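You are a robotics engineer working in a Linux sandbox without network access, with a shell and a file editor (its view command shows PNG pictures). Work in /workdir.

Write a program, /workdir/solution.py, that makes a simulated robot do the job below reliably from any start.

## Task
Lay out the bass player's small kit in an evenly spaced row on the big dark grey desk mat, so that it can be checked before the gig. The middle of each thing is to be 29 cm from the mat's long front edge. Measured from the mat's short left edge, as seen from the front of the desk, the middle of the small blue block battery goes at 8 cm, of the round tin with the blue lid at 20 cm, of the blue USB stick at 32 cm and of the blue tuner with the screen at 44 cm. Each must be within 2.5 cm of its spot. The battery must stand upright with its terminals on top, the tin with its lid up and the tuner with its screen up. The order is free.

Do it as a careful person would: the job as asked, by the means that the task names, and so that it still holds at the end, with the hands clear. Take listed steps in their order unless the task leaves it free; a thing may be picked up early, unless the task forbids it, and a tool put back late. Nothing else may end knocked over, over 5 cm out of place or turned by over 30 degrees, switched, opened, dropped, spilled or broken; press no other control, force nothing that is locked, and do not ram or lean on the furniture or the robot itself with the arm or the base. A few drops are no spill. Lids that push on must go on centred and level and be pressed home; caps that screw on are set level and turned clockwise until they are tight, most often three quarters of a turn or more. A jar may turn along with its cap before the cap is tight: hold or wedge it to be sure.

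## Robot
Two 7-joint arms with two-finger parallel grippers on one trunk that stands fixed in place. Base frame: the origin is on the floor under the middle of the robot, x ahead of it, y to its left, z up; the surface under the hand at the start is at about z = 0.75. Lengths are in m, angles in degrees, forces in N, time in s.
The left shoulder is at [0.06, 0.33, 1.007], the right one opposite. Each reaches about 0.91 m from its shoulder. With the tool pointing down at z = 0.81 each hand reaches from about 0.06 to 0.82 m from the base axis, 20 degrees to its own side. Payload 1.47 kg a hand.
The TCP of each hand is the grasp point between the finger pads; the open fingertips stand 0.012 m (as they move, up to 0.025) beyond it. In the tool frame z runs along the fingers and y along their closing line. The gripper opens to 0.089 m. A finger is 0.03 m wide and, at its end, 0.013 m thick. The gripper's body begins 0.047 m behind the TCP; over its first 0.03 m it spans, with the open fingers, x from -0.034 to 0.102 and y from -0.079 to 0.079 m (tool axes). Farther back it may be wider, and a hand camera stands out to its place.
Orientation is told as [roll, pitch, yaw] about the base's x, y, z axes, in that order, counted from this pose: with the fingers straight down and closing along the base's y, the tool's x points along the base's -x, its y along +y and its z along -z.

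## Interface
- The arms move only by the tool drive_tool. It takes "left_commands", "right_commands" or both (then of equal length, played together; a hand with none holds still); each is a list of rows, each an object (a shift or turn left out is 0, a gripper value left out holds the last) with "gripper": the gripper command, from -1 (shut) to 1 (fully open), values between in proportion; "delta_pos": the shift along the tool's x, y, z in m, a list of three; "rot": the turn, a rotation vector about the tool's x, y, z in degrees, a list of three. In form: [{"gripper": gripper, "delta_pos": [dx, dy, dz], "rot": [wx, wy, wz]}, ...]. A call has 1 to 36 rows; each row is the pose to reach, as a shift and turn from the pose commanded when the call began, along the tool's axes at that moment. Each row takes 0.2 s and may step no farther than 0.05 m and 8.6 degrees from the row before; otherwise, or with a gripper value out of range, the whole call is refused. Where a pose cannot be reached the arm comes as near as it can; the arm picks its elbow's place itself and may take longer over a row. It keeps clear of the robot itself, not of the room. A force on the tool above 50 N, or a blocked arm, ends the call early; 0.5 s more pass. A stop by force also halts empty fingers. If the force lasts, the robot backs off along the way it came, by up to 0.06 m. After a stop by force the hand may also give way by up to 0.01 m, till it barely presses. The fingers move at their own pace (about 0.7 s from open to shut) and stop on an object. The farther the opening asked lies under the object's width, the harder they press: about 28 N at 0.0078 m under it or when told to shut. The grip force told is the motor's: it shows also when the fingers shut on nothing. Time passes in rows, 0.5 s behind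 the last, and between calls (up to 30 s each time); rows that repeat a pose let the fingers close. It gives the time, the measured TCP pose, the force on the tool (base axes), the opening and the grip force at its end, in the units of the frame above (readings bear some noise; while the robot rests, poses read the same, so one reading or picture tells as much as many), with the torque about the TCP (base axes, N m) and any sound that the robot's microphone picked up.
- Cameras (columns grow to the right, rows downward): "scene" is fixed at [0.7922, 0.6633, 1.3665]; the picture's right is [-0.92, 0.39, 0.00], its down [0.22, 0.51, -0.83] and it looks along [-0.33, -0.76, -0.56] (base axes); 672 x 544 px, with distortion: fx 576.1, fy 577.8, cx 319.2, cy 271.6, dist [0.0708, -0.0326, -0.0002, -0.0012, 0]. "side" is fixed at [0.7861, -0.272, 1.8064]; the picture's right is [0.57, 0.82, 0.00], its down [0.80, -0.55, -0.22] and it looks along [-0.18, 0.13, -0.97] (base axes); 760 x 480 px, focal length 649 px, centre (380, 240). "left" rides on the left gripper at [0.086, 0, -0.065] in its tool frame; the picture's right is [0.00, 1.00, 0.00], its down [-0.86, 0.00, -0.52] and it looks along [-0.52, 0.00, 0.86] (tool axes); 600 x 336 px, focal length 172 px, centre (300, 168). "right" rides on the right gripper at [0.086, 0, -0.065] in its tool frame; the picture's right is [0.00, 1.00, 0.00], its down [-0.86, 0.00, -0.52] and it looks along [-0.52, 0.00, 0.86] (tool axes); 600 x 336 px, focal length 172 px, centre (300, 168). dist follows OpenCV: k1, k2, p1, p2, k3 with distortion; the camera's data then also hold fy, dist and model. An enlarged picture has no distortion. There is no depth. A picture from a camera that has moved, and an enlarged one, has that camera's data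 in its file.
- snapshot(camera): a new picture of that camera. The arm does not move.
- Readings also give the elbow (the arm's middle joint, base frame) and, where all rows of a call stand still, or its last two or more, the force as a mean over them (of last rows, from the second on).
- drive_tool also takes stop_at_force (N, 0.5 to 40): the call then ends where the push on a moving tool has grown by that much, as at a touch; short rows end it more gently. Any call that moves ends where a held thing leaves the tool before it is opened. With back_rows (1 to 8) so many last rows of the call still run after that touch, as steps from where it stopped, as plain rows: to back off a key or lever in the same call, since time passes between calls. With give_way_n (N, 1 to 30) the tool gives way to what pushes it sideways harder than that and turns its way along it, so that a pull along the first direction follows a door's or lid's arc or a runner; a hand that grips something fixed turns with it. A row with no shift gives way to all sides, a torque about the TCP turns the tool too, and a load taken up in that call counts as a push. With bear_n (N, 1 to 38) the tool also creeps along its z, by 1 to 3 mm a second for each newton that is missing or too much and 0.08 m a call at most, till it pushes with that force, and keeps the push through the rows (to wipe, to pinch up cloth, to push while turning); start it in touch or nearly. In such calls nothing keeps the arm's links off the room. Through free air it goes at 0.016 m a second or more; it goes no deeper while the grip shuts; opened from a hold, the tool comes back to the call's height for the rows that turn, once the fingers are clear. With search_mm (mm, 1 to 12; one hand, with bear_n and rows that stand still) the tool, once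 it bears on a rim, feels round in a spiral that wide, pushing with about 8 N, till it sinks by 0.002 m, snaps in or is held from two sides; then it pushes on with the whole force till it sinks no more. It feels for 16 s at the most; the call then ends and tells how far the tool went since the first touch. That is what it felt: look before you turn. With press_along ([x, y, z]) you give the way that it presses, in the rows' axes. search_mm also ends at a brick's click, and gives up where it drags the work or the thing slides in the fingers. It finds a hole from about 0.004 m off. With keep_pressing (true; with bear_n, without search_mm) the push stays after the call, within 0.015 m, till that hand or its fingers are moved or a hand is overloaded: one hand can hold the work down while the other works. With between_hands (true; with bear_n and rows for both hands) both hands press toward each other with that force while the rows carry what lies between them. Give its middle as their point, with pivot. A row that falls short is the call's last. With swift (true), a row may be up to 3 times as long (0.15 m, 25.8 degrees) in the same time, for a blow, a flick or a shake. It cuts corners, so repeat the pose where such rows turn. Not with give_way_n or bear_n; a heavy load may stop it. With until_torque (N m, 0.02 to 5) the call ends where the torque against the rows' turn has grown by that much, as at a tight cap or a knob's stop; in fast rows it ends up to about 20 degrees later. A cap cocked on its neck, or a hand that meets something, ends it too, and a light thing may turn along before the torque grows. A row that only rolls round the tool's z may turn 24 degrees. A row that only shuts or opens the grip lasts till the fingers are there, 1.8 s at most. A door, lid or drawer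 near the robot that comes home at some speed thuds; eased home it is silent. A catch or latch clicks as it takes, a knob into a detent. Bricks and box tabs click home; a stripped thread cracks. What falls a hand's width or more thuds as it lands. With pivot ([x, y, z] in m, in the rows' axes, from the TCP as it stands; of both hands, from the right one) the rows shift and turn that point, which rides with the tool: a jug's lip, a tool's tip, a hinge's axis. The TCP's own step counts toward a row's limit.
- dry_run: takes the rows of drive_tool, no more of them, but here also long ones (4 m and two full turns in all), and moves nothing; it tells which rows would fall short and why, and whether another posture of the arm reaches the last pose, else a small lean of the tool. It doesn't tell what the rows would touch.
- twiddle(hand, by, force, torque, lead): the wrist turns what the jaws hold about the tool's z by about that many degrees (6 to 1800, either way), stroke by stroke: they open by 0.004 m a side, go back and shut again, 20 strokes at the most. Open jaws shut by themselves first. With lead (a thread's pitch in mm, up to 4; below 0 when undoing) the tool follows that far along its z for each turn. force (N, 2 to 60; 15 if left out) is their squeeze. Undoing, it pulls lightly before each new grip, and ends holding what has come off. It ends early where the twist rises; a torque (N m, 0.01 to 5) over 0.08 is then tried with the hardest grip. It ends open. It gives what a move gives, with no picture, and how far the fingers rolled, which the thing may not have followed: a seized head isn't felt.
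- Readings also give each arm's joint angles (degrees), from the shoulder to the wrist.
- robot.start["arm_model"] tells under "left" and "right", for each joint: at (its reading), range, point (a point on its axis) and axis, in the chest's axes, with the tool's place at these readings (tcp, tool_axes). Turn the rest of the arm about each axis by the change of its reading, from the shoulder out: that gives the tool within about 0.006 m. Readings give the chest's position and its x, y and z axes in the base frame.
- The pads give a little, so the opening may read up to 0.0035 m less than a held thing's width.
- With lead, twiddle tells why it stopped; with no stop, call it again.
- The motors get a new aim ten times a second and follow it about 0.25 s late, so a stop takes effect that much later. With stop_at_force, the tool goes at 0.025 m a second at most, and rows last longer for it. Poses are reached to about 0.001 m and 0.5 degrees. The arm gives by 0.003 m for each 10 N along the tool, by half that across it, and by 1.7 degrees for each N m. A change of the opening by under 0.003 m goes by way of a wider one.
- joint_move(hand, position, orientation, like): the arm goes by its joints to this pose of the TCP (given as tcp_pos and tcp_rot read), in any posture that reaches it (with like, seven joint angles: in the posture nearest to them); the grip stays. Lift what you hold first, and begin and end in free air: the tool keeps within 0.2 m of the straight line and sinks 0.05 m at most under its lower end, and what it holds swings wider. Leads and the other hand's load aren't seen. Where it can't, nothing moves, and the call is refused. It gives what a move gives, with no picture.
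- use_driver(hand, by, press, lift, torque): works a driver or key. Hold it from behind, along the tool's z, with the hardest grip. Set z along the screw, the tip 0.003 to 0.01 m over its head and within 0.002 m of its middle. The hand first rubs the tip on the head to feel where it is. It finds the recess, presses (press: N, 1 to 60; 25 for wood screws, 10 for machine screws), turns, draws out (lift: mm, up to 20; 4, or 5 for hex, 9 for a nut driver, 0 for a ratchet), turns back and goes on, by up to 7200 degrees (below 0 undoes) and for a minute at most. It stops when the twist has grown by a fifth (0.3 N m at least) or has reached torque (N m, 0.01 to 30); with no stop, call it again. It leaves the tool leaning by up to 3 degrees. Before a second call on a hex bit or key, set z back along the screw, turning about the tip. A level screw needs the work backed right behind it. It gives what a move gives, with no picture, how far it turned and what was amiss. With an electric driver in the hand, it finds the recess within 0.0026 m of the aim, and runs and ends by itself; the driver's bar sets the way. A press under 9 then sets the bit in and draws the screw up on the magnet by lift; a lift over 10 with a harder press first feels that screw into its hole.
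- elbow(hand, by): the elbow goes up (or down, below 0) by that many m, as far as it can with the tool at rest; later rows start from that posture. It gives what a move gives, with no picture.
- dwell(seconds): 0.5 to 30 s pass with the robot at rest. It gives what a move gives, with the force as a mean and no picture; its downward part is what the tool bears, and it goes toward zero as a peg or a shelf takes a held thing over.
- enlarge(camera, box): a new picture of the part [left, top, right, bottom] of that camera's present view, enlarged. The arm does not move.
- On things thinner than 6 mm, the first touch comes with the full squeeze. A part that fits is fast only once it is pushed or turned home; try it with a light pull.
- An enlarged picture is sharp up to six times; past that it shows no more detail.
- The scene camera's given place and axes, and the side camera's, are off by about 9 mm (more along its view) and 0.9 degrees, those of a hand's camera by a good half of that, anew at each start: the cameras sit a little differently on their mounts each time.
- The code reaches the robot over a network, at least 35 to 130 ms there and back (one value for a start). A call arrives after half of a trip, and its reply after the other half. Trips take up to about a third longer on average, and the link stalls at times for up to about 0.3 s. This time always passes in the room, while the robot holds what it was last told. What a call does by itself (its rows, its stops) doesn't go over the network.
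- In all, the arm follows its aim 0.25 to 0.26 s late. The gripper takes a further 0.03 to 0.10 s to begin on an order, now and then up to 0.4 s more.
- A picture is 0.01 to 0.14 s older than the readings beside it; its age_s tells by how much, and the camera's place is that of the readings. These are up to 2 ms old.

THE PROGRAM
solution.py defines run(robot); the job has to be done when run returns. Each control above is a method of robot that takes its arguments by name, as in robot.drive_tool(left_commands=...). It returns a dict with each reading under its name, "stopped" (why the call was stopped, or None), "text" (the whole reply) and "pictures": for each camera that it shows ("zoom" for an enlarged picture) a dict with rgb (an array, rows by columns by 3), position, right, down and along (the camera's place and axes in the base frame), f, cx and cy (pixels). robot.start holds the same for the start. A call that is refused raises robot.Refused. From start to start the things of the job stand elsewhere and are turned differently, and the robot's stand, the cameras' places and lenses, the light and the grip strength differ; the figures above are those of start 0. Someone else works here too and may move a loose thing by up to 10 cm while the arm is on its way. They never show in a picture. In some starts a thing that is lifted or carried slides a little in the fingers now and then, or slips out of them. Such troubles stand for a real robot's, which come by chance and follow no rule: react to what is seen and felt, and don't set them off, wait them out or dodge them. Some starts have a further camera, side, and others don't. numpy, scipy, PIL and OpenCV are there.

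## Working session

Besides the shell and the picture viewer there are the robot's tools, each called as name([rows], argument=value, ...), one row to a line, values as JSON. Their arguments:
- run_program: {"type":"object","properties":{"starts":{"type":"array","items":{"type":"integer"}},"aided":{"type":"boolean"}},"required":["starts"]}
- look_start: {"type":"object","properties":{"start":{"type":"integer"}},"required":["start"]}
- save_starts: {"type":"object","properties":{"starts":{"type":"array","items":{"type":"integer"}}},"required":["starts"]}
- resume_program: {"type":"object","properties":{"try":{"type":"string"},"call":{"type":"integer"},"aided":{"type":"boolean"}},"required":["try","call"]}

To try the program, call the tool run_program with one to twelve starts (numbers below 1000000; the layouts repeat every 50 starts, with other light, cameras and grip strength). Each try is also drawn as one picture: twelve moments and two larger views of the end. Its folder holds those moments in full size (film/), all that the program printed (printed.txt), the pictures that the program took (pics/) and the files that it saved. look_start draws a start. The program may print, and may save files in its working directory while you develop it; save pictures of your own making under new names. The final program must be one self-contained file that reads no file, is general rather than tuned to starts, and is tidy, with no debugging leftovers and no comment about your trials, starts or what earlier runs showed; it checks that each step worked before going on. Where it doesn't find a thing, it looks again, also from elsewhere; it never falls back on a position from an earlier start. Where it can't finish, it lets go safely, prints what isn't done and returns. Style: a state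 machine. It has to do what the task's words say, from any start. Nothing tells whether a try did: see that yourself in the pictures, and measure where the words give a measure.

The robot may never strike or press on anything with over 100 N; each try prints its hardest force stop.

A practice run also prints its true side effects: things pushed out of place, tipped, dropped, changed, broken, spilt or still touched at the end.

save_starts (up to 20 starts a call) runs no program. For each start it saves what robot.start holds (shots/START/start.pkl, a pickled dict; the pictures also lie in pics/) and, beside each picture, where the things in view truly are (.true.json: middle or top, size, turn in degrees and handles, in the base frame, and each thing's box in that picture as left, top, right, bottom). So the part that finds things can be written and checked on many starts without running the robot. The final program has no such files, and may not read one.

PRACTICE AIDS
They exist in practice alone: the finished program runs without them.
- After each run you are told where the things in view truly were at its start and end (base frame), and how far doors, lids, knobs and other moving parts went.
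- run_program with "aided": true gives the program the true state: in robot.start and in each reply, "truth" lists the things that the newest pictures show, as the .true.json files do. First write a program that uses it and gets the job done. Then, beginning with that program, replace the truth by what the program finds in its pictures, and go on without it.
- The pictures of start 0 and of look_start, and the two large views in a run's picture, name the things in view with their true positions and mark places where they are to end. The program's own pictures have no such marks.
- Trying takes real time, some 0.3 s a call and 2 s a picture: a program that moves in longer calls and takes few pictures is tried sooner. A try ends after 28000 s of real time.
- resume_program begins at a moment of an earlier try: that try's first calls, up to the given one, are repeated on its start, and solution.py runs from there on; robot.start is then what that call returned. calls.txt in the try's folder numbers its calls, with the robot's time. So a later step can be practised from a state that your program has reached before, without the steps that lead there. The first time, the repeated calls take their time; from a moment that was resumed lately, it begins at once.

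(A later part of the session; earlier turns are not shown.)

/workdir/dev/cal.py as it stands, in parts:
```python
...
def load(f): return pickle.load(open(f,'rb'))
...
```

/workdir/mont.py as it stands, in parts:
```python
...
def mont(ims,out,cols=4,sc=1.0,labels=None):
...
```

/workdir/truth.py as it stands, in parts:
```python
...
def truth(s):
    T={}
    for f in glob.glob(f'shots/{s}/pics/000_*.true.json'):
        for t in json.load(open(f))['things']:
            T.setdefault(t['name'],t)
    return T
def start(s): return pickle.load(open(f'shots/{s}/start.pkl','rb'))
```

```bash
cd /workdir && ls && cat dev/base.py && cat dev/quick.py
```

```text
dev
mont.py
pics
rect.py
runs
shots
solution.py
start0
truth.py
v
import numpy as np, pickle
from scipy.spatial.transform import Rotation as Rot
R0=np.diag([-1.,1,-1])
SH={'left':np.array([.06,.33,1.007]),'right':np.array([.06,-.33,1.007])}
def ori(yaw,lean=0): return Rot.from_euler('yz',[lean,yaw],degrees=True).as_matrix()@R0
def tip(g): return .0253-.056+np.sqrt(.056**2-((g-.017)/2)**2)
def azim(h,p): d=np.asarray(p)-SH[h]; return np.degrees(np.arctan2(d[1],d[0]))
def unwrap(h,p,yaw): a=azim(h,p); return a+(yaw-a)%360
def slack(h,p,yaw,lean):
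    z=ori(yaw,lean)[:,2]; d=np.asarray(p)-.247*z-SH[h]; a=d@z
    return .648-np.hypot(a,np.sqrt(d@d-a*a)-.076)
LOG=open('log.txt','w')
def log(*a): print(*a,file=LOG,flush=True)
class Arm:
    n=0
    def __init__(s,robot,h):
        s.r=robot; s.h=h; s.read(robot.start,1); s.yaw=0; s.lean=0
        j7=s.last[h+'_joint angles'][6]; g=azim(h,s.p)+180+(j7 if h=='left' else -j7)
        s.yaw=360*round(g/360)
    def read(s,L,k):
        s.last=L; h=s.h; p=np.array(L[h+'_tcp_pos']); R=Rot.from_euler('xyz',L[h+'_tcp_rot'],degrees=True).as_matrix()@R0
        s.gap=L[h+'_finger_gap']; s.mp=p; s.mR=R
        if k==1: s.p,s.R=p,R
        else: s.p=s.p+k*(p-s.p); s.R=s.R@Rot.from_rotvec(k*Rot.from_matrix(s.R.T@R).as_rotvec()).as_matrix()
    def go(s,p=None,yaw=None,lean=None,gap=None,step=.04,hold=1,tag='',**k):
        p=s.p if p is None else np.array(p,float); yaw=s.yaw if yaw is None else unwrap(s.h,p,yaw); lean=s.lean if lean is None else lean
        n=int(max(1,np.ceil(np.linalg.norm(p-s.p)/step),np.ceil(np.hypot(yaw-s.yaw,lean-s.lean)/7.5)))
        W=[(s.p+(p-s.p)*t,s.yaw+(yaw-s.yaw)*t,s.lean+(lean-s.lean)*t) for t in np.arange(1,n+1)/n]
        while W:
            m=22 if abs(yaw-s.yaw)>160 else 30
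            C,W=W[:m],W[m:]
            rows=[dict(delta_pos=(s.R.T@(q-s.p)).tolist(),rot=Rot.from_matrix(s.R.T@ori(y,l)).as_rotvec(degrees=True).tolist()) for q,y,l in C]
            if gap is not None:
                for r in rows: r['gripper']=float(np.clip(gap/.089*2-1,-1,1))
            if not W: rows+=[rows[-1]]*hold
            L=s.r.drive_tool(**{s.h+'_commands':rows},**k)
            if L['stopped']:
                s.read(L,1); y=np.degrees(np.arctan2(-s.R[0,1],s.R[1,1])); s.yaw=y+360*round(((s.yaw+C[-1][1])/2-y)/360); s.lean=np.degrees(np.arcsin(s.R[2,0])); break
            s.p,s.yaw,s.lean=C[-1]; s.R=ori(s.yaw,s.lean); s.read(L,.3)
        h=s.h
        extra=[l for l in L['text'].split('\n') if not l.startswith(('left_','right_','chest','clock','left joints','right joints','stopped'))]
        log(tag,h,L['clock'],np.round(p,3),round(yaw),lean,'err',np.round((s.mp-p)*1e3,1),'F',L[h+'_contact_force'],'gap',s.gap,L[h+'_grip_force'],np.round(L[h+'_joint angles']).astype(int),(L['stopped'] or '')[:150],extra or '')
        return L['stopped']
    def pic(s,tag,zoom=None,at=None,cam=None):
        cam=cam or s.h
        if zoom is None: r=s.r.snapshot(camera=cam); p=r['pictures'][cam]
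        else:
            c=s.p+s.R@[.086,0,-.065]; d=s.R.T@(np.array(at)-c); z=d@[-.518,0,.856]
            u,v=300+171.7*d[1]/z,168+171.7*(d@[-.856,0,-.518])/z; w,hh=300/zoom,168/zoom
            u=np.clip(u,w,600-w); v=np.clip(v,hh,336-hh)
            r=s.r.enlarge(camera=cam,box=[int(u-w),int(v-hh),int(u+w),int(v+hh)]); p=r['pictures']['zoom']
        pickle.dump(dict(pic=p,hand=s.h,p=s.mp,R=s.mR,gap=s.gap,truth=r.get('truth')),open('%02d_%s_%s.pkl'%(Arm.n,tag,s.h),'wb')); Arm.n+=1
        t=r.get('truth'); t=t['things'] if isinstance(t,dict) else t
        return {x['name']:x for x in t or []}
import numpy as np, pickle
from scipy.spatial.transform import Rotation as Rot
R0=np.diag([-1.,1,-1])
SH={'left':np.array([.06,.33,1.007]),'right':np.array([.06,-.33,1.007])}
def ori(yaw,lean=0): return Rot.from_euler('yz',[lean,yaw],degrees=True).as_matrix()@R0
def tip(g): return .0253-.056+np.sqrt(.056**2-((g-.017)/2)**2)
def azim(h,p): d=np.asarray(p)-SH[h]; return np.degrees(np.arctan2(d[1],d[0]))
def unwrap(h,p,yaw): a=azim(h,p); return a+(yaw-a)%360
def slack(h,p,yaw,lean):
    z=ori(yaw,lean)[:,2]; d=np.asarray(p)-.247*z-SH[h]; a=d@z
    return .648-np.hypot(a,np.sqrt(d@d-a*a)-.076)
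LOG=open('log.txt','w')
def log(*a): print(*a,file=LOG,flush=True)
class Arm:
    n=0
    def __init__(s,robot,h):
        s.r=robot; s.h=h; s.read(robot.start,1); s.yaw=0; s.lean=0
        j7=s.last[h+'_joint angles'][6]; g=azim(h,s.p)+180+(j7 if h=='left' else -j7)
        s.yaw=360*round(g/360)
    def read(s,L,k):
        s.last=L; h=s.h; p=np.array(L[h+'_tcp_pos']); R=Rot.from_euler('xyz',L[h+'_tcp_rot'],degrees=True).as_matrix()@R0
        s.gap=L[h+'_finger_gap']; s.mp=p; s.mR=R
        if k==1: s.p,s.R=p,R
        else: s.p=s.p+k*(p-s.p); s.R=s.R@Rot.from_rotvec(k*Rot.from_matrix(s.R.T@R).as_rotvec()).as_matrix()
    def go(s,p=None,yaw=None,lean=None,gap=None,step=.04,hold=1,tag='',**k):
        p=s.p if p is None else np.array(p,float); yaw=s.yaw if yaw is None else unwrap(s.h,p,yaw); lean=s.lean if lean is None else lean
        n=int(max(1,np.ceil(np.linalg.norm(p-s.p)/step),np.ceil(np.hypot(yaw-s.yaw,lean-s.lean)/7.5)))
        W=[(s.p+(p-s.p)*t,s.yaw+(yaw-s.yaw)*t,s.lean+(lean-s.lean)*t) for t in np.arange(1,n+1)/n]
        while W:
            m=22 if abs(yaw-s.yaw)>160 else 30
            C,W=W[:m],W[m:]
            rows=[dict(delta_pos=(s.R.T@(q-s.p)).tolist(),rot=Rot.from_matrix(s.R.T@ori(y,l)).as_rotvec(degrees=True).tolist()) for q,y,l in C]
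            if gap is not None:
                for r in rows: r['gripper']=float(np.clip(gap/.089*2-1,-1,1))
            if not W: rows+=[rows[-1]]*hold
            L=s.r.drive_tool(**{s.h+'_commands':rows},**k)
            if L['stopped']:
                s.read(L,1); y=np.degrees(np.arctan2(-s.R[0,1],s.R[1,1])); s.yaw=y+360*round(((s.yaw+C[-1][1])/2-y)/360); s.lean=np.degrees(np.arcsin(s.R[2,0])); break
            s.p,s.yaw,s.lean=C[-1]; s.R=ori(s.yaw,s.lean); s.read(L,.3)
        h=s.h
        extra=[l for l in L['text'].split('\n') if not l.startswith(('left_','right_','chest','clock','left joints','right joints','stopped'))]
        log(tag,h,L['clock'],np.round(p,3),round(yaw),lean,'err',np.round((s.mp-p)*1e3,1),'F',L[h+'_contact_force'],'gap',s.gap,L[h+'_grip_force'],np.round(L[h+'_joint angles']).astype(int),(L['stopped'] or '')[:150],extra or '')
        return L['stopped']
    def pic(s,tag,zoom=None,at=None,cam=None):
        cam=cam or s.h
        if zoom is None: r=s.r.snapshot(camera=cam); p=r['pictures'][cam]
        else:
            c=s.p+s.R@[.086,0,-.065]; d=s.R.T@(np.array(at)-c); z=d@[-.518,0,.856]
            u,v=300+171.7*d[1]/z,168+171.7*(d@[-.856,0,-.518])/z; w,hh=300/zoom,168/zoom
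            u=np.clip(u,w,600-w); v=np.clip(v,hh,336-hh)
            r=s.r.enlarge(camera=cam,box=[int(u-w),int(v-hh),int(u+w),int(v+hh)]); p=r['pictures']['zoom']
        pickle.dump(dict(pic=p,hand=s.h,p=s.mp,R=s.mR,gap=s.gap,truth=r.get('truth')),open('%02d_%s_%s.pkl'%(Arm.n,tag,s.h),'wb')); Arm.n+=1
        t=r.get('truth'); t=t['things'] if isinstance(t,dict) else t
        return {x['name']:x for x in t or []}
W={'chromatic tuner':.064,'usb stick':.018,'pick tin':.077,'block battery':.018}
def run(robot):
    L,R=Arm(robot,'left'),Arm(robot,'right')
    t=robot.start['truth']; t=t['things'] if isinstance(t,dict) else t
    T={x['name']:x for x in t}
    def park(a): a.go([a.p[0],a.p[1],max(a.p[2],.95)]); a.go([.36,.5 if a is L else -.5,1.03],90 if a is L else -90,0,tag='park')
    park(R)
    for p,y,l in [([.48,.22,1.0],40,0),([.55,.2,.98],90,15),([.5,.12,.98],170,0),([.5,0,1.0],250,-15),([.5,-.05,1.0],20,10)]:
        L.go(p,y,l,tag='cal'); T.update(L.pic('cal'))
    park(L)
    for p,y,l in [([.48,-.3,1.0],-40,0),([.55,-.25,.98],-90,15),([.5,-.12,.98],-170,0),([.5,0,1.0],-250,-15),([.5,.05,1.0],-20,10)]:
        R.go(p,y,l,tag='cal'); T.update(R.pic('cal'))
    park(R)
    m=np.array(T['desk mat']['top']); goal={n:np.array([m[0]+.006,m[1]+.202-.12*i,.755]) for i,n in enumerate(['block battery','pick tin','usb stick','chromatic tuner'])}
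    relay=goal['block battery']+[-.005,0.01,0]
    def plan(a,n,dest):
        c=np.array(T[n]['centre']); best=None
        ys=([90,270] if c[1]>.2 else [0,180]) if n=='pick tin' else [T[n]['yaw']+k for k in ((0,90,180,270) if n=='block battery' else (0,180))]
        for y in ys:
            for y2 in ((0,180) if n!='block battery' else range(0,360,30)):
                for l in range(0,31,5):
                    ok=all(slack(a.h,[q[0],q[1],.78],yy,l)>.012 and 35<(yy-azim(a.h,q))%360<325 for q,yy in((c,y),(dest,y2)))
                    cost=l+abs(unwrap(a.h,c,y)-unwrap(a.h,dest,y2))*.02+abs(unwrap(a.h,c,y)-a.yaw)*.01
                    if ok and(best is None or cost<best[0]): best=(cost,y,y2,l)
        return best
    def move(a,n,dest):
        for k in range(4):
            b=plan(a,n,dest); c=np.array(T[n]['centre'])
            if b is None: print('noplan',n,a.h,T[n]); return
            _,y,y2,l=b
            a.go([*a.p[:2],max(a.p[2],.9)]); q=c-.05*ori(y)[:,0]; q[2]=.91
            while slack(a.h,q,y,0)<.012: q[:2]-=.01*(q-SH[a.h])[:2]
            a.go(q,y,0,gap=.089,tag='look'); T.update(a.pic('look',2,c))
            if np.linalg.norm(np.array(T[n]['centre'])-c)>.015: print(n,'moved',c,T[n]['centre'],T[n]['yaw'],a.last['clock']); continue
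            if T[n]['tilt']>10: print('tilted',T[n]); return
            c=np.array(T[n]['centre']); z0=T[n]['foot_top_z'][0]; w=W[n]
            if n=='block battery' and round((y-T[n]['yaw'])/90)%2: w=.026
            op=min(.089,w+(.009 if n=='chromatic tuner' else .02)); Rg=ori(y,l)
            clear={'block battery':.008,'usb stick':.0015}.get(n,.003)
            z=z0+clear+tip(w)*np.cos(np.radians(l))+.015*np.sin(np.radians(l))
            g=np.array([c[0],c[1],z]); g[:2]-=Rg[:2,2]*tip(w)*.7
            a.go(g+[0,0,T[n]['size'][2]+.02],y,l,gap=op,tag='hover'); T.update(a.pic('hover',1.5,c))
            if np.linalg.norm(np.array(T[n]['centre'])-c)>.004: print(n,'moved late',c,T[n]['centre'],T[n]['yaw'],a.last['clock']); continue
            if a.go(g,stop_at_force=4,step=.02,tag='down'): print('bump',n); a.go(g+[0,0,.1]); T.update(a.pic('bump')); continue
            a.go(gap=max(0,w-.012),hold=3,tag='close')
            up=.085 if c[1]>.1 and n in('chromatic tuner','pick tin') else .04
            d=Rot.from_euler('z',y2-y,degrees=True).apply(g-[c[0],c[1],z0]); e=dest+d
            st=a.go(g+[0,0,up],step=.02,tag='lift')
            if not st: T.update(a.pic('held',1.5,a.p)); log('held',n,(a.mR.T@(np.array(T[n]['centre'])-a.mp)).round(3),round(T[n]['yaw']-a.yaw)%360,T[n]['tilt'])
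            st=st or a.go([e[0],e[1],a.p[2]],y2,l,step=.025,tag='carry')
            if not st: T.update(a.pic('held',1.5,a.p)); log('held',n,(a.mR.T@(np.array(T[n]['centre'])-a.mp)).round(3),round(T[n]['yaw']-a.yaw)%360,T[n]['tilt'])
            st=st or a.go(e+[0,0,.012],step=.02,tag='lower')
            if st:
                print('lost',n,a.h,a.last['clock'],a.p.round(3),st[:45]); a.go(a.p+[0,0,.1],gap=.089); T.update(a.pic('lost')); print(T[n]['centre'],T[n]['yaw'],T[n]['tilt']); continue
            a.go(e-[0,0,.006],stop_at_force=3,step=.004,tag='touch'); a.go(gap=op,hold=3,tag='open'); a.go(a.p+[0,0,.07],step=.025)
            q=dest-.05*ori(y2)[:,0]; q[2]=.91
            while slack(a.h,q,y2,0)<.012: q[:2]-=.01*(q-SH[a.h])[:2]
            a.go(q,y2,0,gap=.089); T.update(a.pic('after',2,dest)); log('after',T[n])
            err=np.array(T[n]['centre'])[:2]-dest[:2]
            if np.abs(err).max()>.004 or T[n]['tilt']>2: print('off',n,err.round(3),T[n]['tilt'])
            return
    for n in ['usb stick','chromatic tuner','pick tin']:
        move(L,n,relay); park(L); move(R,n,goal[n]); park(R)
    move(L,'block battery',goal['block battery']); park(L)
    R.go([.5,goal['usb stick'][1]+.06,1.0],-40,0); R.pic('end'); park(R)
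```

```bash
cd /workdir && cat dev/cal.py && cat truth.py rect.py mont.py && cat /tmp/f.py; ls runs; ls runs/009_start1; nproc
```

```text
import numpy as np, cv2, pickle, glob, itertools, time
from scipy.spatial.transform import Rotation as Rot
from scipy.optimize import least_squares
DESK=.75
class View:
    def __init__(s,pic,mount=np.zeros(6)):
        s.rgb=pic['rgb']; s.f=pic['f']; s.c=np.array([pic['cx'],pic['cy']])-.5
        s.given=np.array(pic['position']),Rot.from_matrix(np.stack([pic['right'],pic['down'],pic['along']],1)).as_matrix()
        s.mount(mount)
    def mount(s,m):
        p,R=s.given; s.p=p+R@m[:3]; s.R=R@Rot.from_rotvec(m[3:]).as_matrix()
    def project(s,P):
        d=(P-s.p)@s.R; return s.c+s.f*d[...,:2]/np.maximum(d[...,2:],1e-3)
    def rays(s,uv):
        d=(np.asarray(uv,float)-s.c)/s.f; d=np.concatenate([d,np.ones_like(d[...,:1])],-1)@s.R.T
        return d/np.linalg.norm(d,axis=-1,keepdims=True)
    def on_plane(s,uv,z):
        d=s.rays(uv); return s.p+d*((z-s.p[2])/np.minimum(d[...,2:],-1e-3))
def features(v):
    res=.0015; g=np.arange(-.4,.4,res); X,Y=np.meshgrid(v.p[0]+g,v.p[1]+g,indexing='ij')
    uv=v.project(np.stack([X,Y,X*0+DESK+.02],-1)).astype('f4')
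    grey=cv2.cvtColor(v.rgb,cv2.COLOR_RGB2GRAY); grey=(255*(grey/255)**.7).astype('u1')
    top=cv2.remap(grey,uv,None,cv2.INTER_CUBIC)
    ok=(uv[...,0]>4)&(uv[...,0]<595)&(uv[...,1]>4)&((uv[...,1]<190)|((abs(uv[...,0]-300)<60)&(uv[...,1]<270)))
    k,d=cv2.SIFT_create(1500,contrastThreshold=.015).detectAndCompute(top,ok.astype('u1'))
    k=np.array([p.pt for p in k if 1]) -.25
    P=np.stack([v.p[0]+g[0]+k[:,1]*res,v.p[1]+g[0]+k[:,0]*res,k[:,0]*0+DESK+.02],-1)
    return v.project(P),P,d
def calibrate(views,plane=False):
    F=[features(v) for v in views]; pairs=[]
    for i,j in itertools.combinations(range(len(views)),2):
        near=np.linalg.norm(F[i][1][:,None]-F[j][1][None],axis=-1)<.06
        m=[a for a in cv2.BFMatcher().knnMatch(F[i][2],F[j][2],2,near.astype('u1')) if len(a)==2 and a[0].distance<.7*a[1].distance]
        if m: pairs.append((views[i],views[j],F[i][0][[a[0].queryIdx for a in m]],F[j][0][[a[0].trainIdx for a in m]]))
    def miss(m):
        for v in views: v.mount(m)
        out=[]
        for a,b,ua,ub in pairs:
            n=np.cross(a.rays(ua),b.rays(ub)); out.append(n@(b.p-a.p)/np.maximum(np.linalg.norm(n,axis=1),.05))
        return np.concatenate(out)
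    m=np.zeros(6)
    for sc in (.004,.0006):
        m=least_squares(lambda m:np.r_[miss(m)/sc,m/np.repeat([.005,.009],3)],m,loss='cauchy',x_scale=.005).x
    r=miss(m)
    return m,len(r),(abs(r)<.001).sum(),np.median(abs(r)),[len(p[2]) for p in pairs]
def load(f): return pickle.load(open(f,'rb'))
if __name__=='__main__':
    np.set_printoptions(precision=2,suppress=True,linewidth=200)
    M={}
    for d in sorted(glob.glob('runs/00[49]_start*')):
        for h in ['left','right']:
            V=[View(load(f)['pic']) for f in sorted(glob.glob(f'{d}/*_cal_{h}.pkl'))]
            t=time.time(); m,n,k,med,c=calibrate(V); M[d,h]=m
            print(d,h,m[:3]*1e3,np.degrees(m[3:]),n,k,'%.2f'%(med*1e3),c,'%.1fs'%(time.time()-t))
    pickle.dump(M,open('dev/mounts.pkl','wb'))
import json,glob,pickle,numpy as np
def truth(s):
    T={}
    for f in glob.glob(f'shots/{s}/pics/000_*.true.json'):
        for t in json.load(open(f))['things']:
            T.setdefault(t['name'],t)
    return T
def start(s): return pickle.load(open(f'shots/{s}/start.pkl','rb'))
import numpy as np, cv2
def project(p,P):
    d=np.asarray(P,float)-p['position']
    x=d@p['right'];y=d@p['down'];z=d@p['along']
    x=x/z;y=y/z
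    if 'dist' in p:
        k1,k2,p1,p2,k3=p['dist']; r=x*x+y*y; g=1+k1*r+k2*r*r+k3*r**3
        x,y=x*g+2*p1*x*y+p2*(r+2*x*x),y*g+p1*(r+2*y*y)+2*p2*x*y
    return np.stack([p['cx']+p['f']*x,p['cy']+p.get('fy',p['f'])*y],-1)
def rect(p,x0,x1,y0,y1,res,z=.752):
    X,Y=np.meshgrid(np.arange(x1,x0,-res),np.arange(y1,y0,-res),indexing='ij')
    uv=project(p,np.stack([X,Y,X*0+z],-1)).astype('f4')
    return cv2.remap(p['rgb'],uv[...,0],uv[...,1],cv2.INTER_CUBIC)
def grid(im,x0,x1,y0,y1,res,step=.05):
    im=im.copy()
    for x in np.arange(np.ceil(x0/step)*step,x1,step):
        r=int(round((x1-x)/res)); cv2.line(im,(0,r),(im.shape[1],r),(0,160,0),1); cv2.putText(im,'%.2f'%x,(0,r-2),0,.4,(0,255,0))
    for y in np.arange(np.ceil(y0/step)*step,y1,step):
        c=int(round((y1-y)/res)); cv2.line(im,(c,0),(c,im.shape[0]),(0,160,0),1); cv2.putText(im,'%.2f'%y,(c+2,12),0,.4,(0,255,0))
    return im
import pickle,sys,numpy as np
from PIL import Image, ImageDraw
def mont(ims,out,cols=4,sc=1.0,labels=None):
    ims=[Image.fromarray(i) if isinstance(i,np.ndarray) else i for i in ims]
    ims=[i.convert('RGB').resize((int(i.width*sc),int(i.height*sc)),Image.LANCZOS) for i in ims]
    w=max(i.width for i in ims);h=max(i.height for i in ims)
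    M=Image.new('RGB',(w*cols,h*((len(ims)+cols-1)//cols)))
    for k,i in enumerate(ims):
        if labels: ImageDraw.Draw(i).text((3,3),str(labels[k]),fill=(0,255,0),font_size=13)
        M.paste(i,(k%cols*w,k//cols*h))
    M.save(out)
import sys; sys.path[:0]=['/workdir','/workdir/dev']
from cal import *
np.set_printoptions(precision=2,suppress=True,linewidth=200)
M=load('dev/mounts.pkl')
A=np.linspace(0,2*np.pi,48,endpoint=False); N=np.stack([np.cos(A),np.sin(A)])
def chroma(v):
    im=cv2.GaussianBlur(v.rgb.astype('f4'),(0,0),1); return (im[...,2]-im[...,0])/(im[...,2]+im[...,0]+20)
def pts(name,s):
    if name=='pick tin':
        a=np.linspace(0,2*np.pi,48,endpoint=False); return np.array([[r*np.cos(t),r*np.sin(t),z] for t in a for r,z in[(s[0]/2-s[3],s[2]-s[3]),(s[0]/2-s[3],.015+s[3]),(.035-s[3],s[3])]])
    return np.array([[a*(s[0]/2-s[3]),b*(s[1]/2-s[3]),z] for a in(-1,1) for b in(-1,1) for z in(s[3],s[2]-s[3])])
S={'block battery':[.026,.018,.045,.002],'pick tin':[.077,.077,.023,.002],'usb stick':[.044,.018,.009,.003],'chromatic tuner':[.1,.064,.017,.004]}
def res(v,hull,name,s,x,z0):
    P=Rot.from_rotvec([0,0,x[2]]).apply(pts(name,s))+[x[0],x[1],z0]; zm=z0+s[2]/2
    Q=v.p+(P-v.p)*((zm-v.p[2])/(P[:,2:]-v.p[2]))
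    return (Q[:,:2]@N).max(0)+s[3]-(v.on_plane(hull,zm)[:,:2]@N).max(0)
D={n:[] for n in S}
for f in sorted(glob.glob('runs/00[49]_start*/*.pkl')):
    if not any(k in f for k in('look','after')): continue
    d=load(f); v=View(d['pic'],M[f.rsplit('/',1)[0],d['hand']]); t=d['truth']; t=t['things'] if isinstance(t,dict) else t
    c=chroma(v); n,lab=cv2.connectedComponents((c>.03).astype('u1'))
    for x in t:
        if x['name'] not in S or x['tilt']>1: continue
        s=S[x['name']]; u=v.project(Rot.from_euler('z',x['yaw'],degrees=True).apply(pts(x['name'],s))+[*x['centre'][:2],x['foot_top_z'][0]])
        if u.min()<12 or (u>[588,324]).any(): continue
        m=np.zeros(c.shape,'u1'); cv2.fillConvexPoly(m,cv2.convexHull(u.astype('i4')),1); l=np.bincount(lab[m>0],minlength=2); l[0]=0
        hull=cv2.convexHull(np.argwhere(lab==l.argmax())[:,::-1].astype('f4'))[:,0]
        x0=np.r_[x['centre'][:2],np.radians(x['yaw'])]; z0=.755 if x['foot_top_z'][0]>.752 else .75
        o=least_squares(lambda p:res(v,hull,x['name'],s,p,z0)*1e3,x0,loss='soft_l1',f_scale=.7,x_scale=[.001,.001,.03])
        e=Rot.from_rotvec([0,0,-x0[2]]).apply([*(o.x-x0)[:2],0])[:2]*1e3
        D[x['name']].append((f,v,hull,o.x,z0,np.r_[e,np.degrees(o.x[2]-x0[2]),np.sqrt(np.mean(o.fun**2)),o.fun.mean(),z0>.752,d['hand']=='left']))
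for n in D:
    E=np.array([d[-1] for d in D[n]]); print(n,len(E))
    for k in(0,1):
        e=E[E[:,5]==k]; print('  mat' if k else '  wood',len(e),'mean',e.mean(0)[:5],'sd',e.std(0)[:5],'max',abs(e-np.median(e,0)*[1,1,0,0,0,0,0]).max(0)[:5])
    for k in (0,1):
        o=least_squares(lambda s:np.concatenate([res(d[1],d[2],n,s,d[3],d[4]) for d in D[n] if d[-1][5]==k])*1e3,S[n],loss='soft_l1',x_scale=.001); print('  size',o.x*1e3)
    for d in sorted(D[n],key=lambda d:-d[-1][3])[:3]: print('   ',d[0],d[-1])
003_start0
004_start0
004_start4
005_start0
006_start0
007_start0
008_start0
009_start1
009_start10
009_start13
009_start22
009_start6
009_start7
00_cal_left.pkl
01_cal_left.pkl
02_cal_left.pkl
03_cal_left.pkl
04_cal_left.pkl
05_cal_right.pkl
06_cal_right.pkl
07_cal_right.pkl
08_cal_right.pkl
09_cal_right.pkl
10_look_left.pkl
11_hover_left.pkl
12_held_left.pkl
13_held_left.pkl
14_after_left.pkl
15_look_right.pkl
16_hover_right.pkl
17_held_right.pkl
18_held_right.pkl
19_after_right.pkl
20_look_left.pkl
21_hover_left.pkl
22_held_left.pkl
23_held_left.pkl
24_after_left.pkl
25_look_right.pkl
26_hover_right.pkl
27_held_right.pkl
28_held_right.pkl
29_after_right.pkl
30_look_left.pkl
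31_hover_left.pkl
32_held_left.pkl
33_held_left.pkl
34_after_left.pkl
35_look_right.pkl
36_hover_right.pkl
37_held_right.pkl
38_held_right.pkl
39_after_right.pkl
40_look_left.pkl
41_hover_left.pkl
42_held_left.pkl
43_held_left.pkl
44_after_left.pkl
45_end_right.pkl
calls.txt
film
film.png
log.txt
pics
printed.txt
solution.py
2
```

View /workdir/start0/pics/000_scene.png

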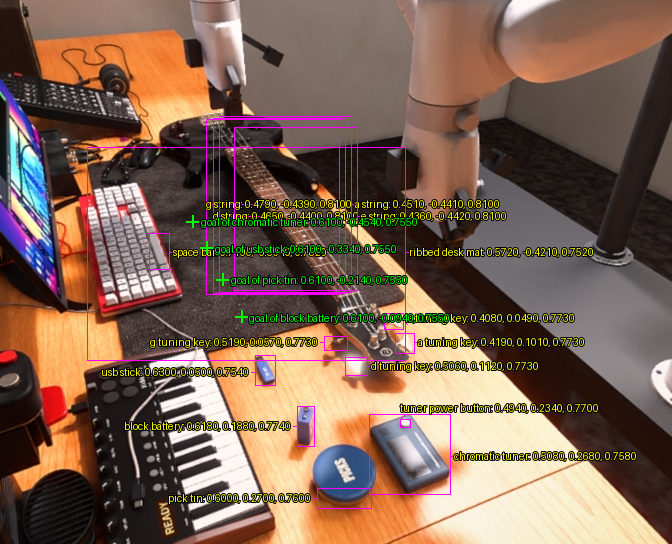

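```bash
cd /workdir && cat > /tmp/a.py <<'E'
import sys; sys.path[:0]=['/workdir','/workdir/dev']
from cal import *
from mont import mont
ims=[load(f)['pic']['rgb'] for f in sorted(glob.glob('runs/009_start7/*_cal_*.pkl'))]
mont(ims,'v/a.png',3,1.0)
E
python /tmp/a.py; python - <<'E'
import sys; sys.path[:0]=['/workdir']
from truth import *
for s in range(30):
    T=truth(s); st=start(s)
    print(s,T['ribbed desk mat']['centre'] if 'ribbed desk mat' in T else [k for k in T if 'mat' in k], np.round(st['left_tcp_pos'],2),np.round(st['right_tcp_pos'],2),list(st['pictures']))
print(json.dumps(T,indent=0)[:300]); print([ (k,v) for k,v in T.items() if 'mat' in k])
E
```

```text
0 [0.572, -0.421, 0.752] [0.44 0.15 1.  ] [ 0.56 -0.31  1.02] ['scene', 'right', 'left', 'side']
1 [0.572, -0.422, 0.752] [0.43 0.18 1.05] [ 0.53 -0.27  0.99] ['scene', 'right', 'left', 'side']
2 [0.622, -0.422, 0.752] [0.46 0.65 1.09] [ 0.44 -0.25  1.07] ['scene', 'right', 'left', 'side']
3 [0.622, -0.372, 0.752] [0.4  0.23 1.09] [ 0.56 -0.25  0.99] ['scene', 'right', 'left', 'side']
4 [0.672, -0.422, 0.752] [0.46 0.66 1.02] [ 0.44 -0.23  1.06] ['scene', 'right', 'left', 'side']
5 [0.622, -0.372, 0.752] [0.44 0.15 1.04] [ 0.41 -0.21  1.08] ['scene', 'right', 'left', 'side']
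6 [0.622, -0.422, 0.752] [0.46 0.66 1.02] [ 0.46 -0.19  0.99] ['scene', 'right', 'left', 'side']
7 ['desk mat', 'chromatic tuner'] [0.43 0.18 1.01] [ 0.36 -0.14  1.08] ['scene', 'right', 'left', 'side']
8 [0.622, -0.422, 0.752] [0.44 0.13 1.03] [ 0.41 -0.21  1.06] ['scene', 'right', 'left', 'side']
9 [0.622, -0.372, 0.752] [0.44 0.14 1.06] [ 0.44 -0.15  1.06] ['scene', 'right', 'left', 'side']
10 [0.672, -0.372, 0.752] [0.35 0.61 1.04] [ 0.44 -0.14  1.03] ['scene', 'right', 'left', 'side']
11 [0.572, -0.421, 0.752] [0.44 0.13 1.06] [ 0.55 -0.32  1.01] ['scene', 'right', 'left', 'side']
12 [0.622, -0.372, 0.752] [0.41 0.21 1.09] [ 0.42 -0.2   1.06] ['scene', 'right', 'left', 'side']
13 [0.622, -0.322, 0.752] [0.33 0.63 1.  ] [ 0.42 -0.18  1.05] ['scene', 'right', 'left', 'side']
14 [0.622, -0.372, 0.752] [0.45 0.22 1.03] [ 0.42 -0.19  1.03] ['scene', 'right', 'left', 'side']
15 [0.572, -0.372, 0.752] [0.44 0.14 1.05] [ 0.41 -0.21  1.03] ['scene', 'right', 'left', 'side']
16 ['desk mat', 'chromatic tuner'] [0.43 0.16 1.04] [ 0.36 -0.15  1.08] ['scene', 'right', 'left', 'side']
17 ['desk mat', 'chromatic tuner'] [0.42 0.2  1.08] [ 0.36 -0.16  1.1 ] ['scene', 'right', 'left', 'side']
18 [0.622, -0.372, 0.752] [0.35 0.61 1.09] [ 0.43 -0.18  1.01] ['scene', 'right', 'left', 'side']
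19 [0.622, -0.322, 0.752] [0.33 0.63 1.03] [ 0.45 -0.11  1.05] ['scene', 'right', 'left', 'side']
20 [0.622, -0.372, 0.752] [0.35 0.61 1.02] [ 0.41 -0.21  1.09] ['scene', 'right', 'left', 'side']
21 [0.622, -0.422, 0.752] [0.46 0.66 1.07] [ 0.41 -0.22  1.05] ['scene', 'right', 'left', 'side']
22 [0.672, -0.422, 0.752] [0.45 0.66 1.06] [ 0.51 -0.29  0.99] ['scene', 'right', 'left', 'side']
23 [0.622, -0.372, 0.752] [0.44 0.16 1.06] [ 0.43 -0.17  1.05] ['scene', 'right', 'left', 'side']
24 ['desk mat', 'chromatic tuner'] [0.42 0.19 1.02] [ 0.45 -0.11  1.04] ['scene', 'right', 'left', 'side']
25 [0.622, -0.422, 0.752] [0.43 0.17 1.07] [ 0.4  -0.24  1.05] ['scene', 'right', 'left', 'side']
26 [0.622, -0.372, 0.752] [0.35 0.61 1.01] [ 0.42 -0.18  1.02] ['scene', 'right', 'left', 'side']
27 ['desk mat', 'chromatic tuner'] [0.46 0.66 1.01] [ 0.43 -0.17  1.07] ['scene', 'right', 'left', 'side']
28 ['desk mat', 'chromatic tuner'] [0.55 0.33 1.03] [ 0.45 -0.12  1.02] ['scene', 'right', 'left', 'side']
29 [0.622, -0.372, 0.752] [0.44 0.15 1.03] [ 0.41 -0.21  1.02] ['scene', 'right', 'left', 'side']
{
"block battery": {
"name": "block battery",
"centre": [
0.674,
0.239,
0.774
],
"size": [
0.026,
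0.018,
0.048
],
"yaw": -168.0,
"tilt": 0,
"foot_top_z": [
0.75,
0.798
],
"box": [
484,
408,
501,
425
]
},
"desk mat": {
"name": "desk mat",
"top": [
0.66,
-0.25,
0.755
],
"size": [
0.48,
0.15
],
"yaw": 
[('desk mat', {'name': 'desk mat', 'top': [0.66, -0.25, 0.755], 'size': [0.48, 0.15], 'yaw': -90.0}), ('chromatic tuner', {'name': 'chromatic tuner', 'centre': [0.56, 0.31, 0.758], 'size': [0.1, 0.064, 0.017], 'yaw': -90.0, 'tilt': 0, 'foot_top_z': [0.75, 0.767], 'box': [523, 361, 583, 417]}), ('ribbed desk mat', {'name': 'ribbed desk mat', 'centre': [0.622, -0.372, 0.752], 'size': [0.803, 0.482, 0.005], 'yaw': -91.0, 'tilt': 0, 'foot_top_z': [0.75, 0.755], 'box': [53, 62, 479, 430]})]
```

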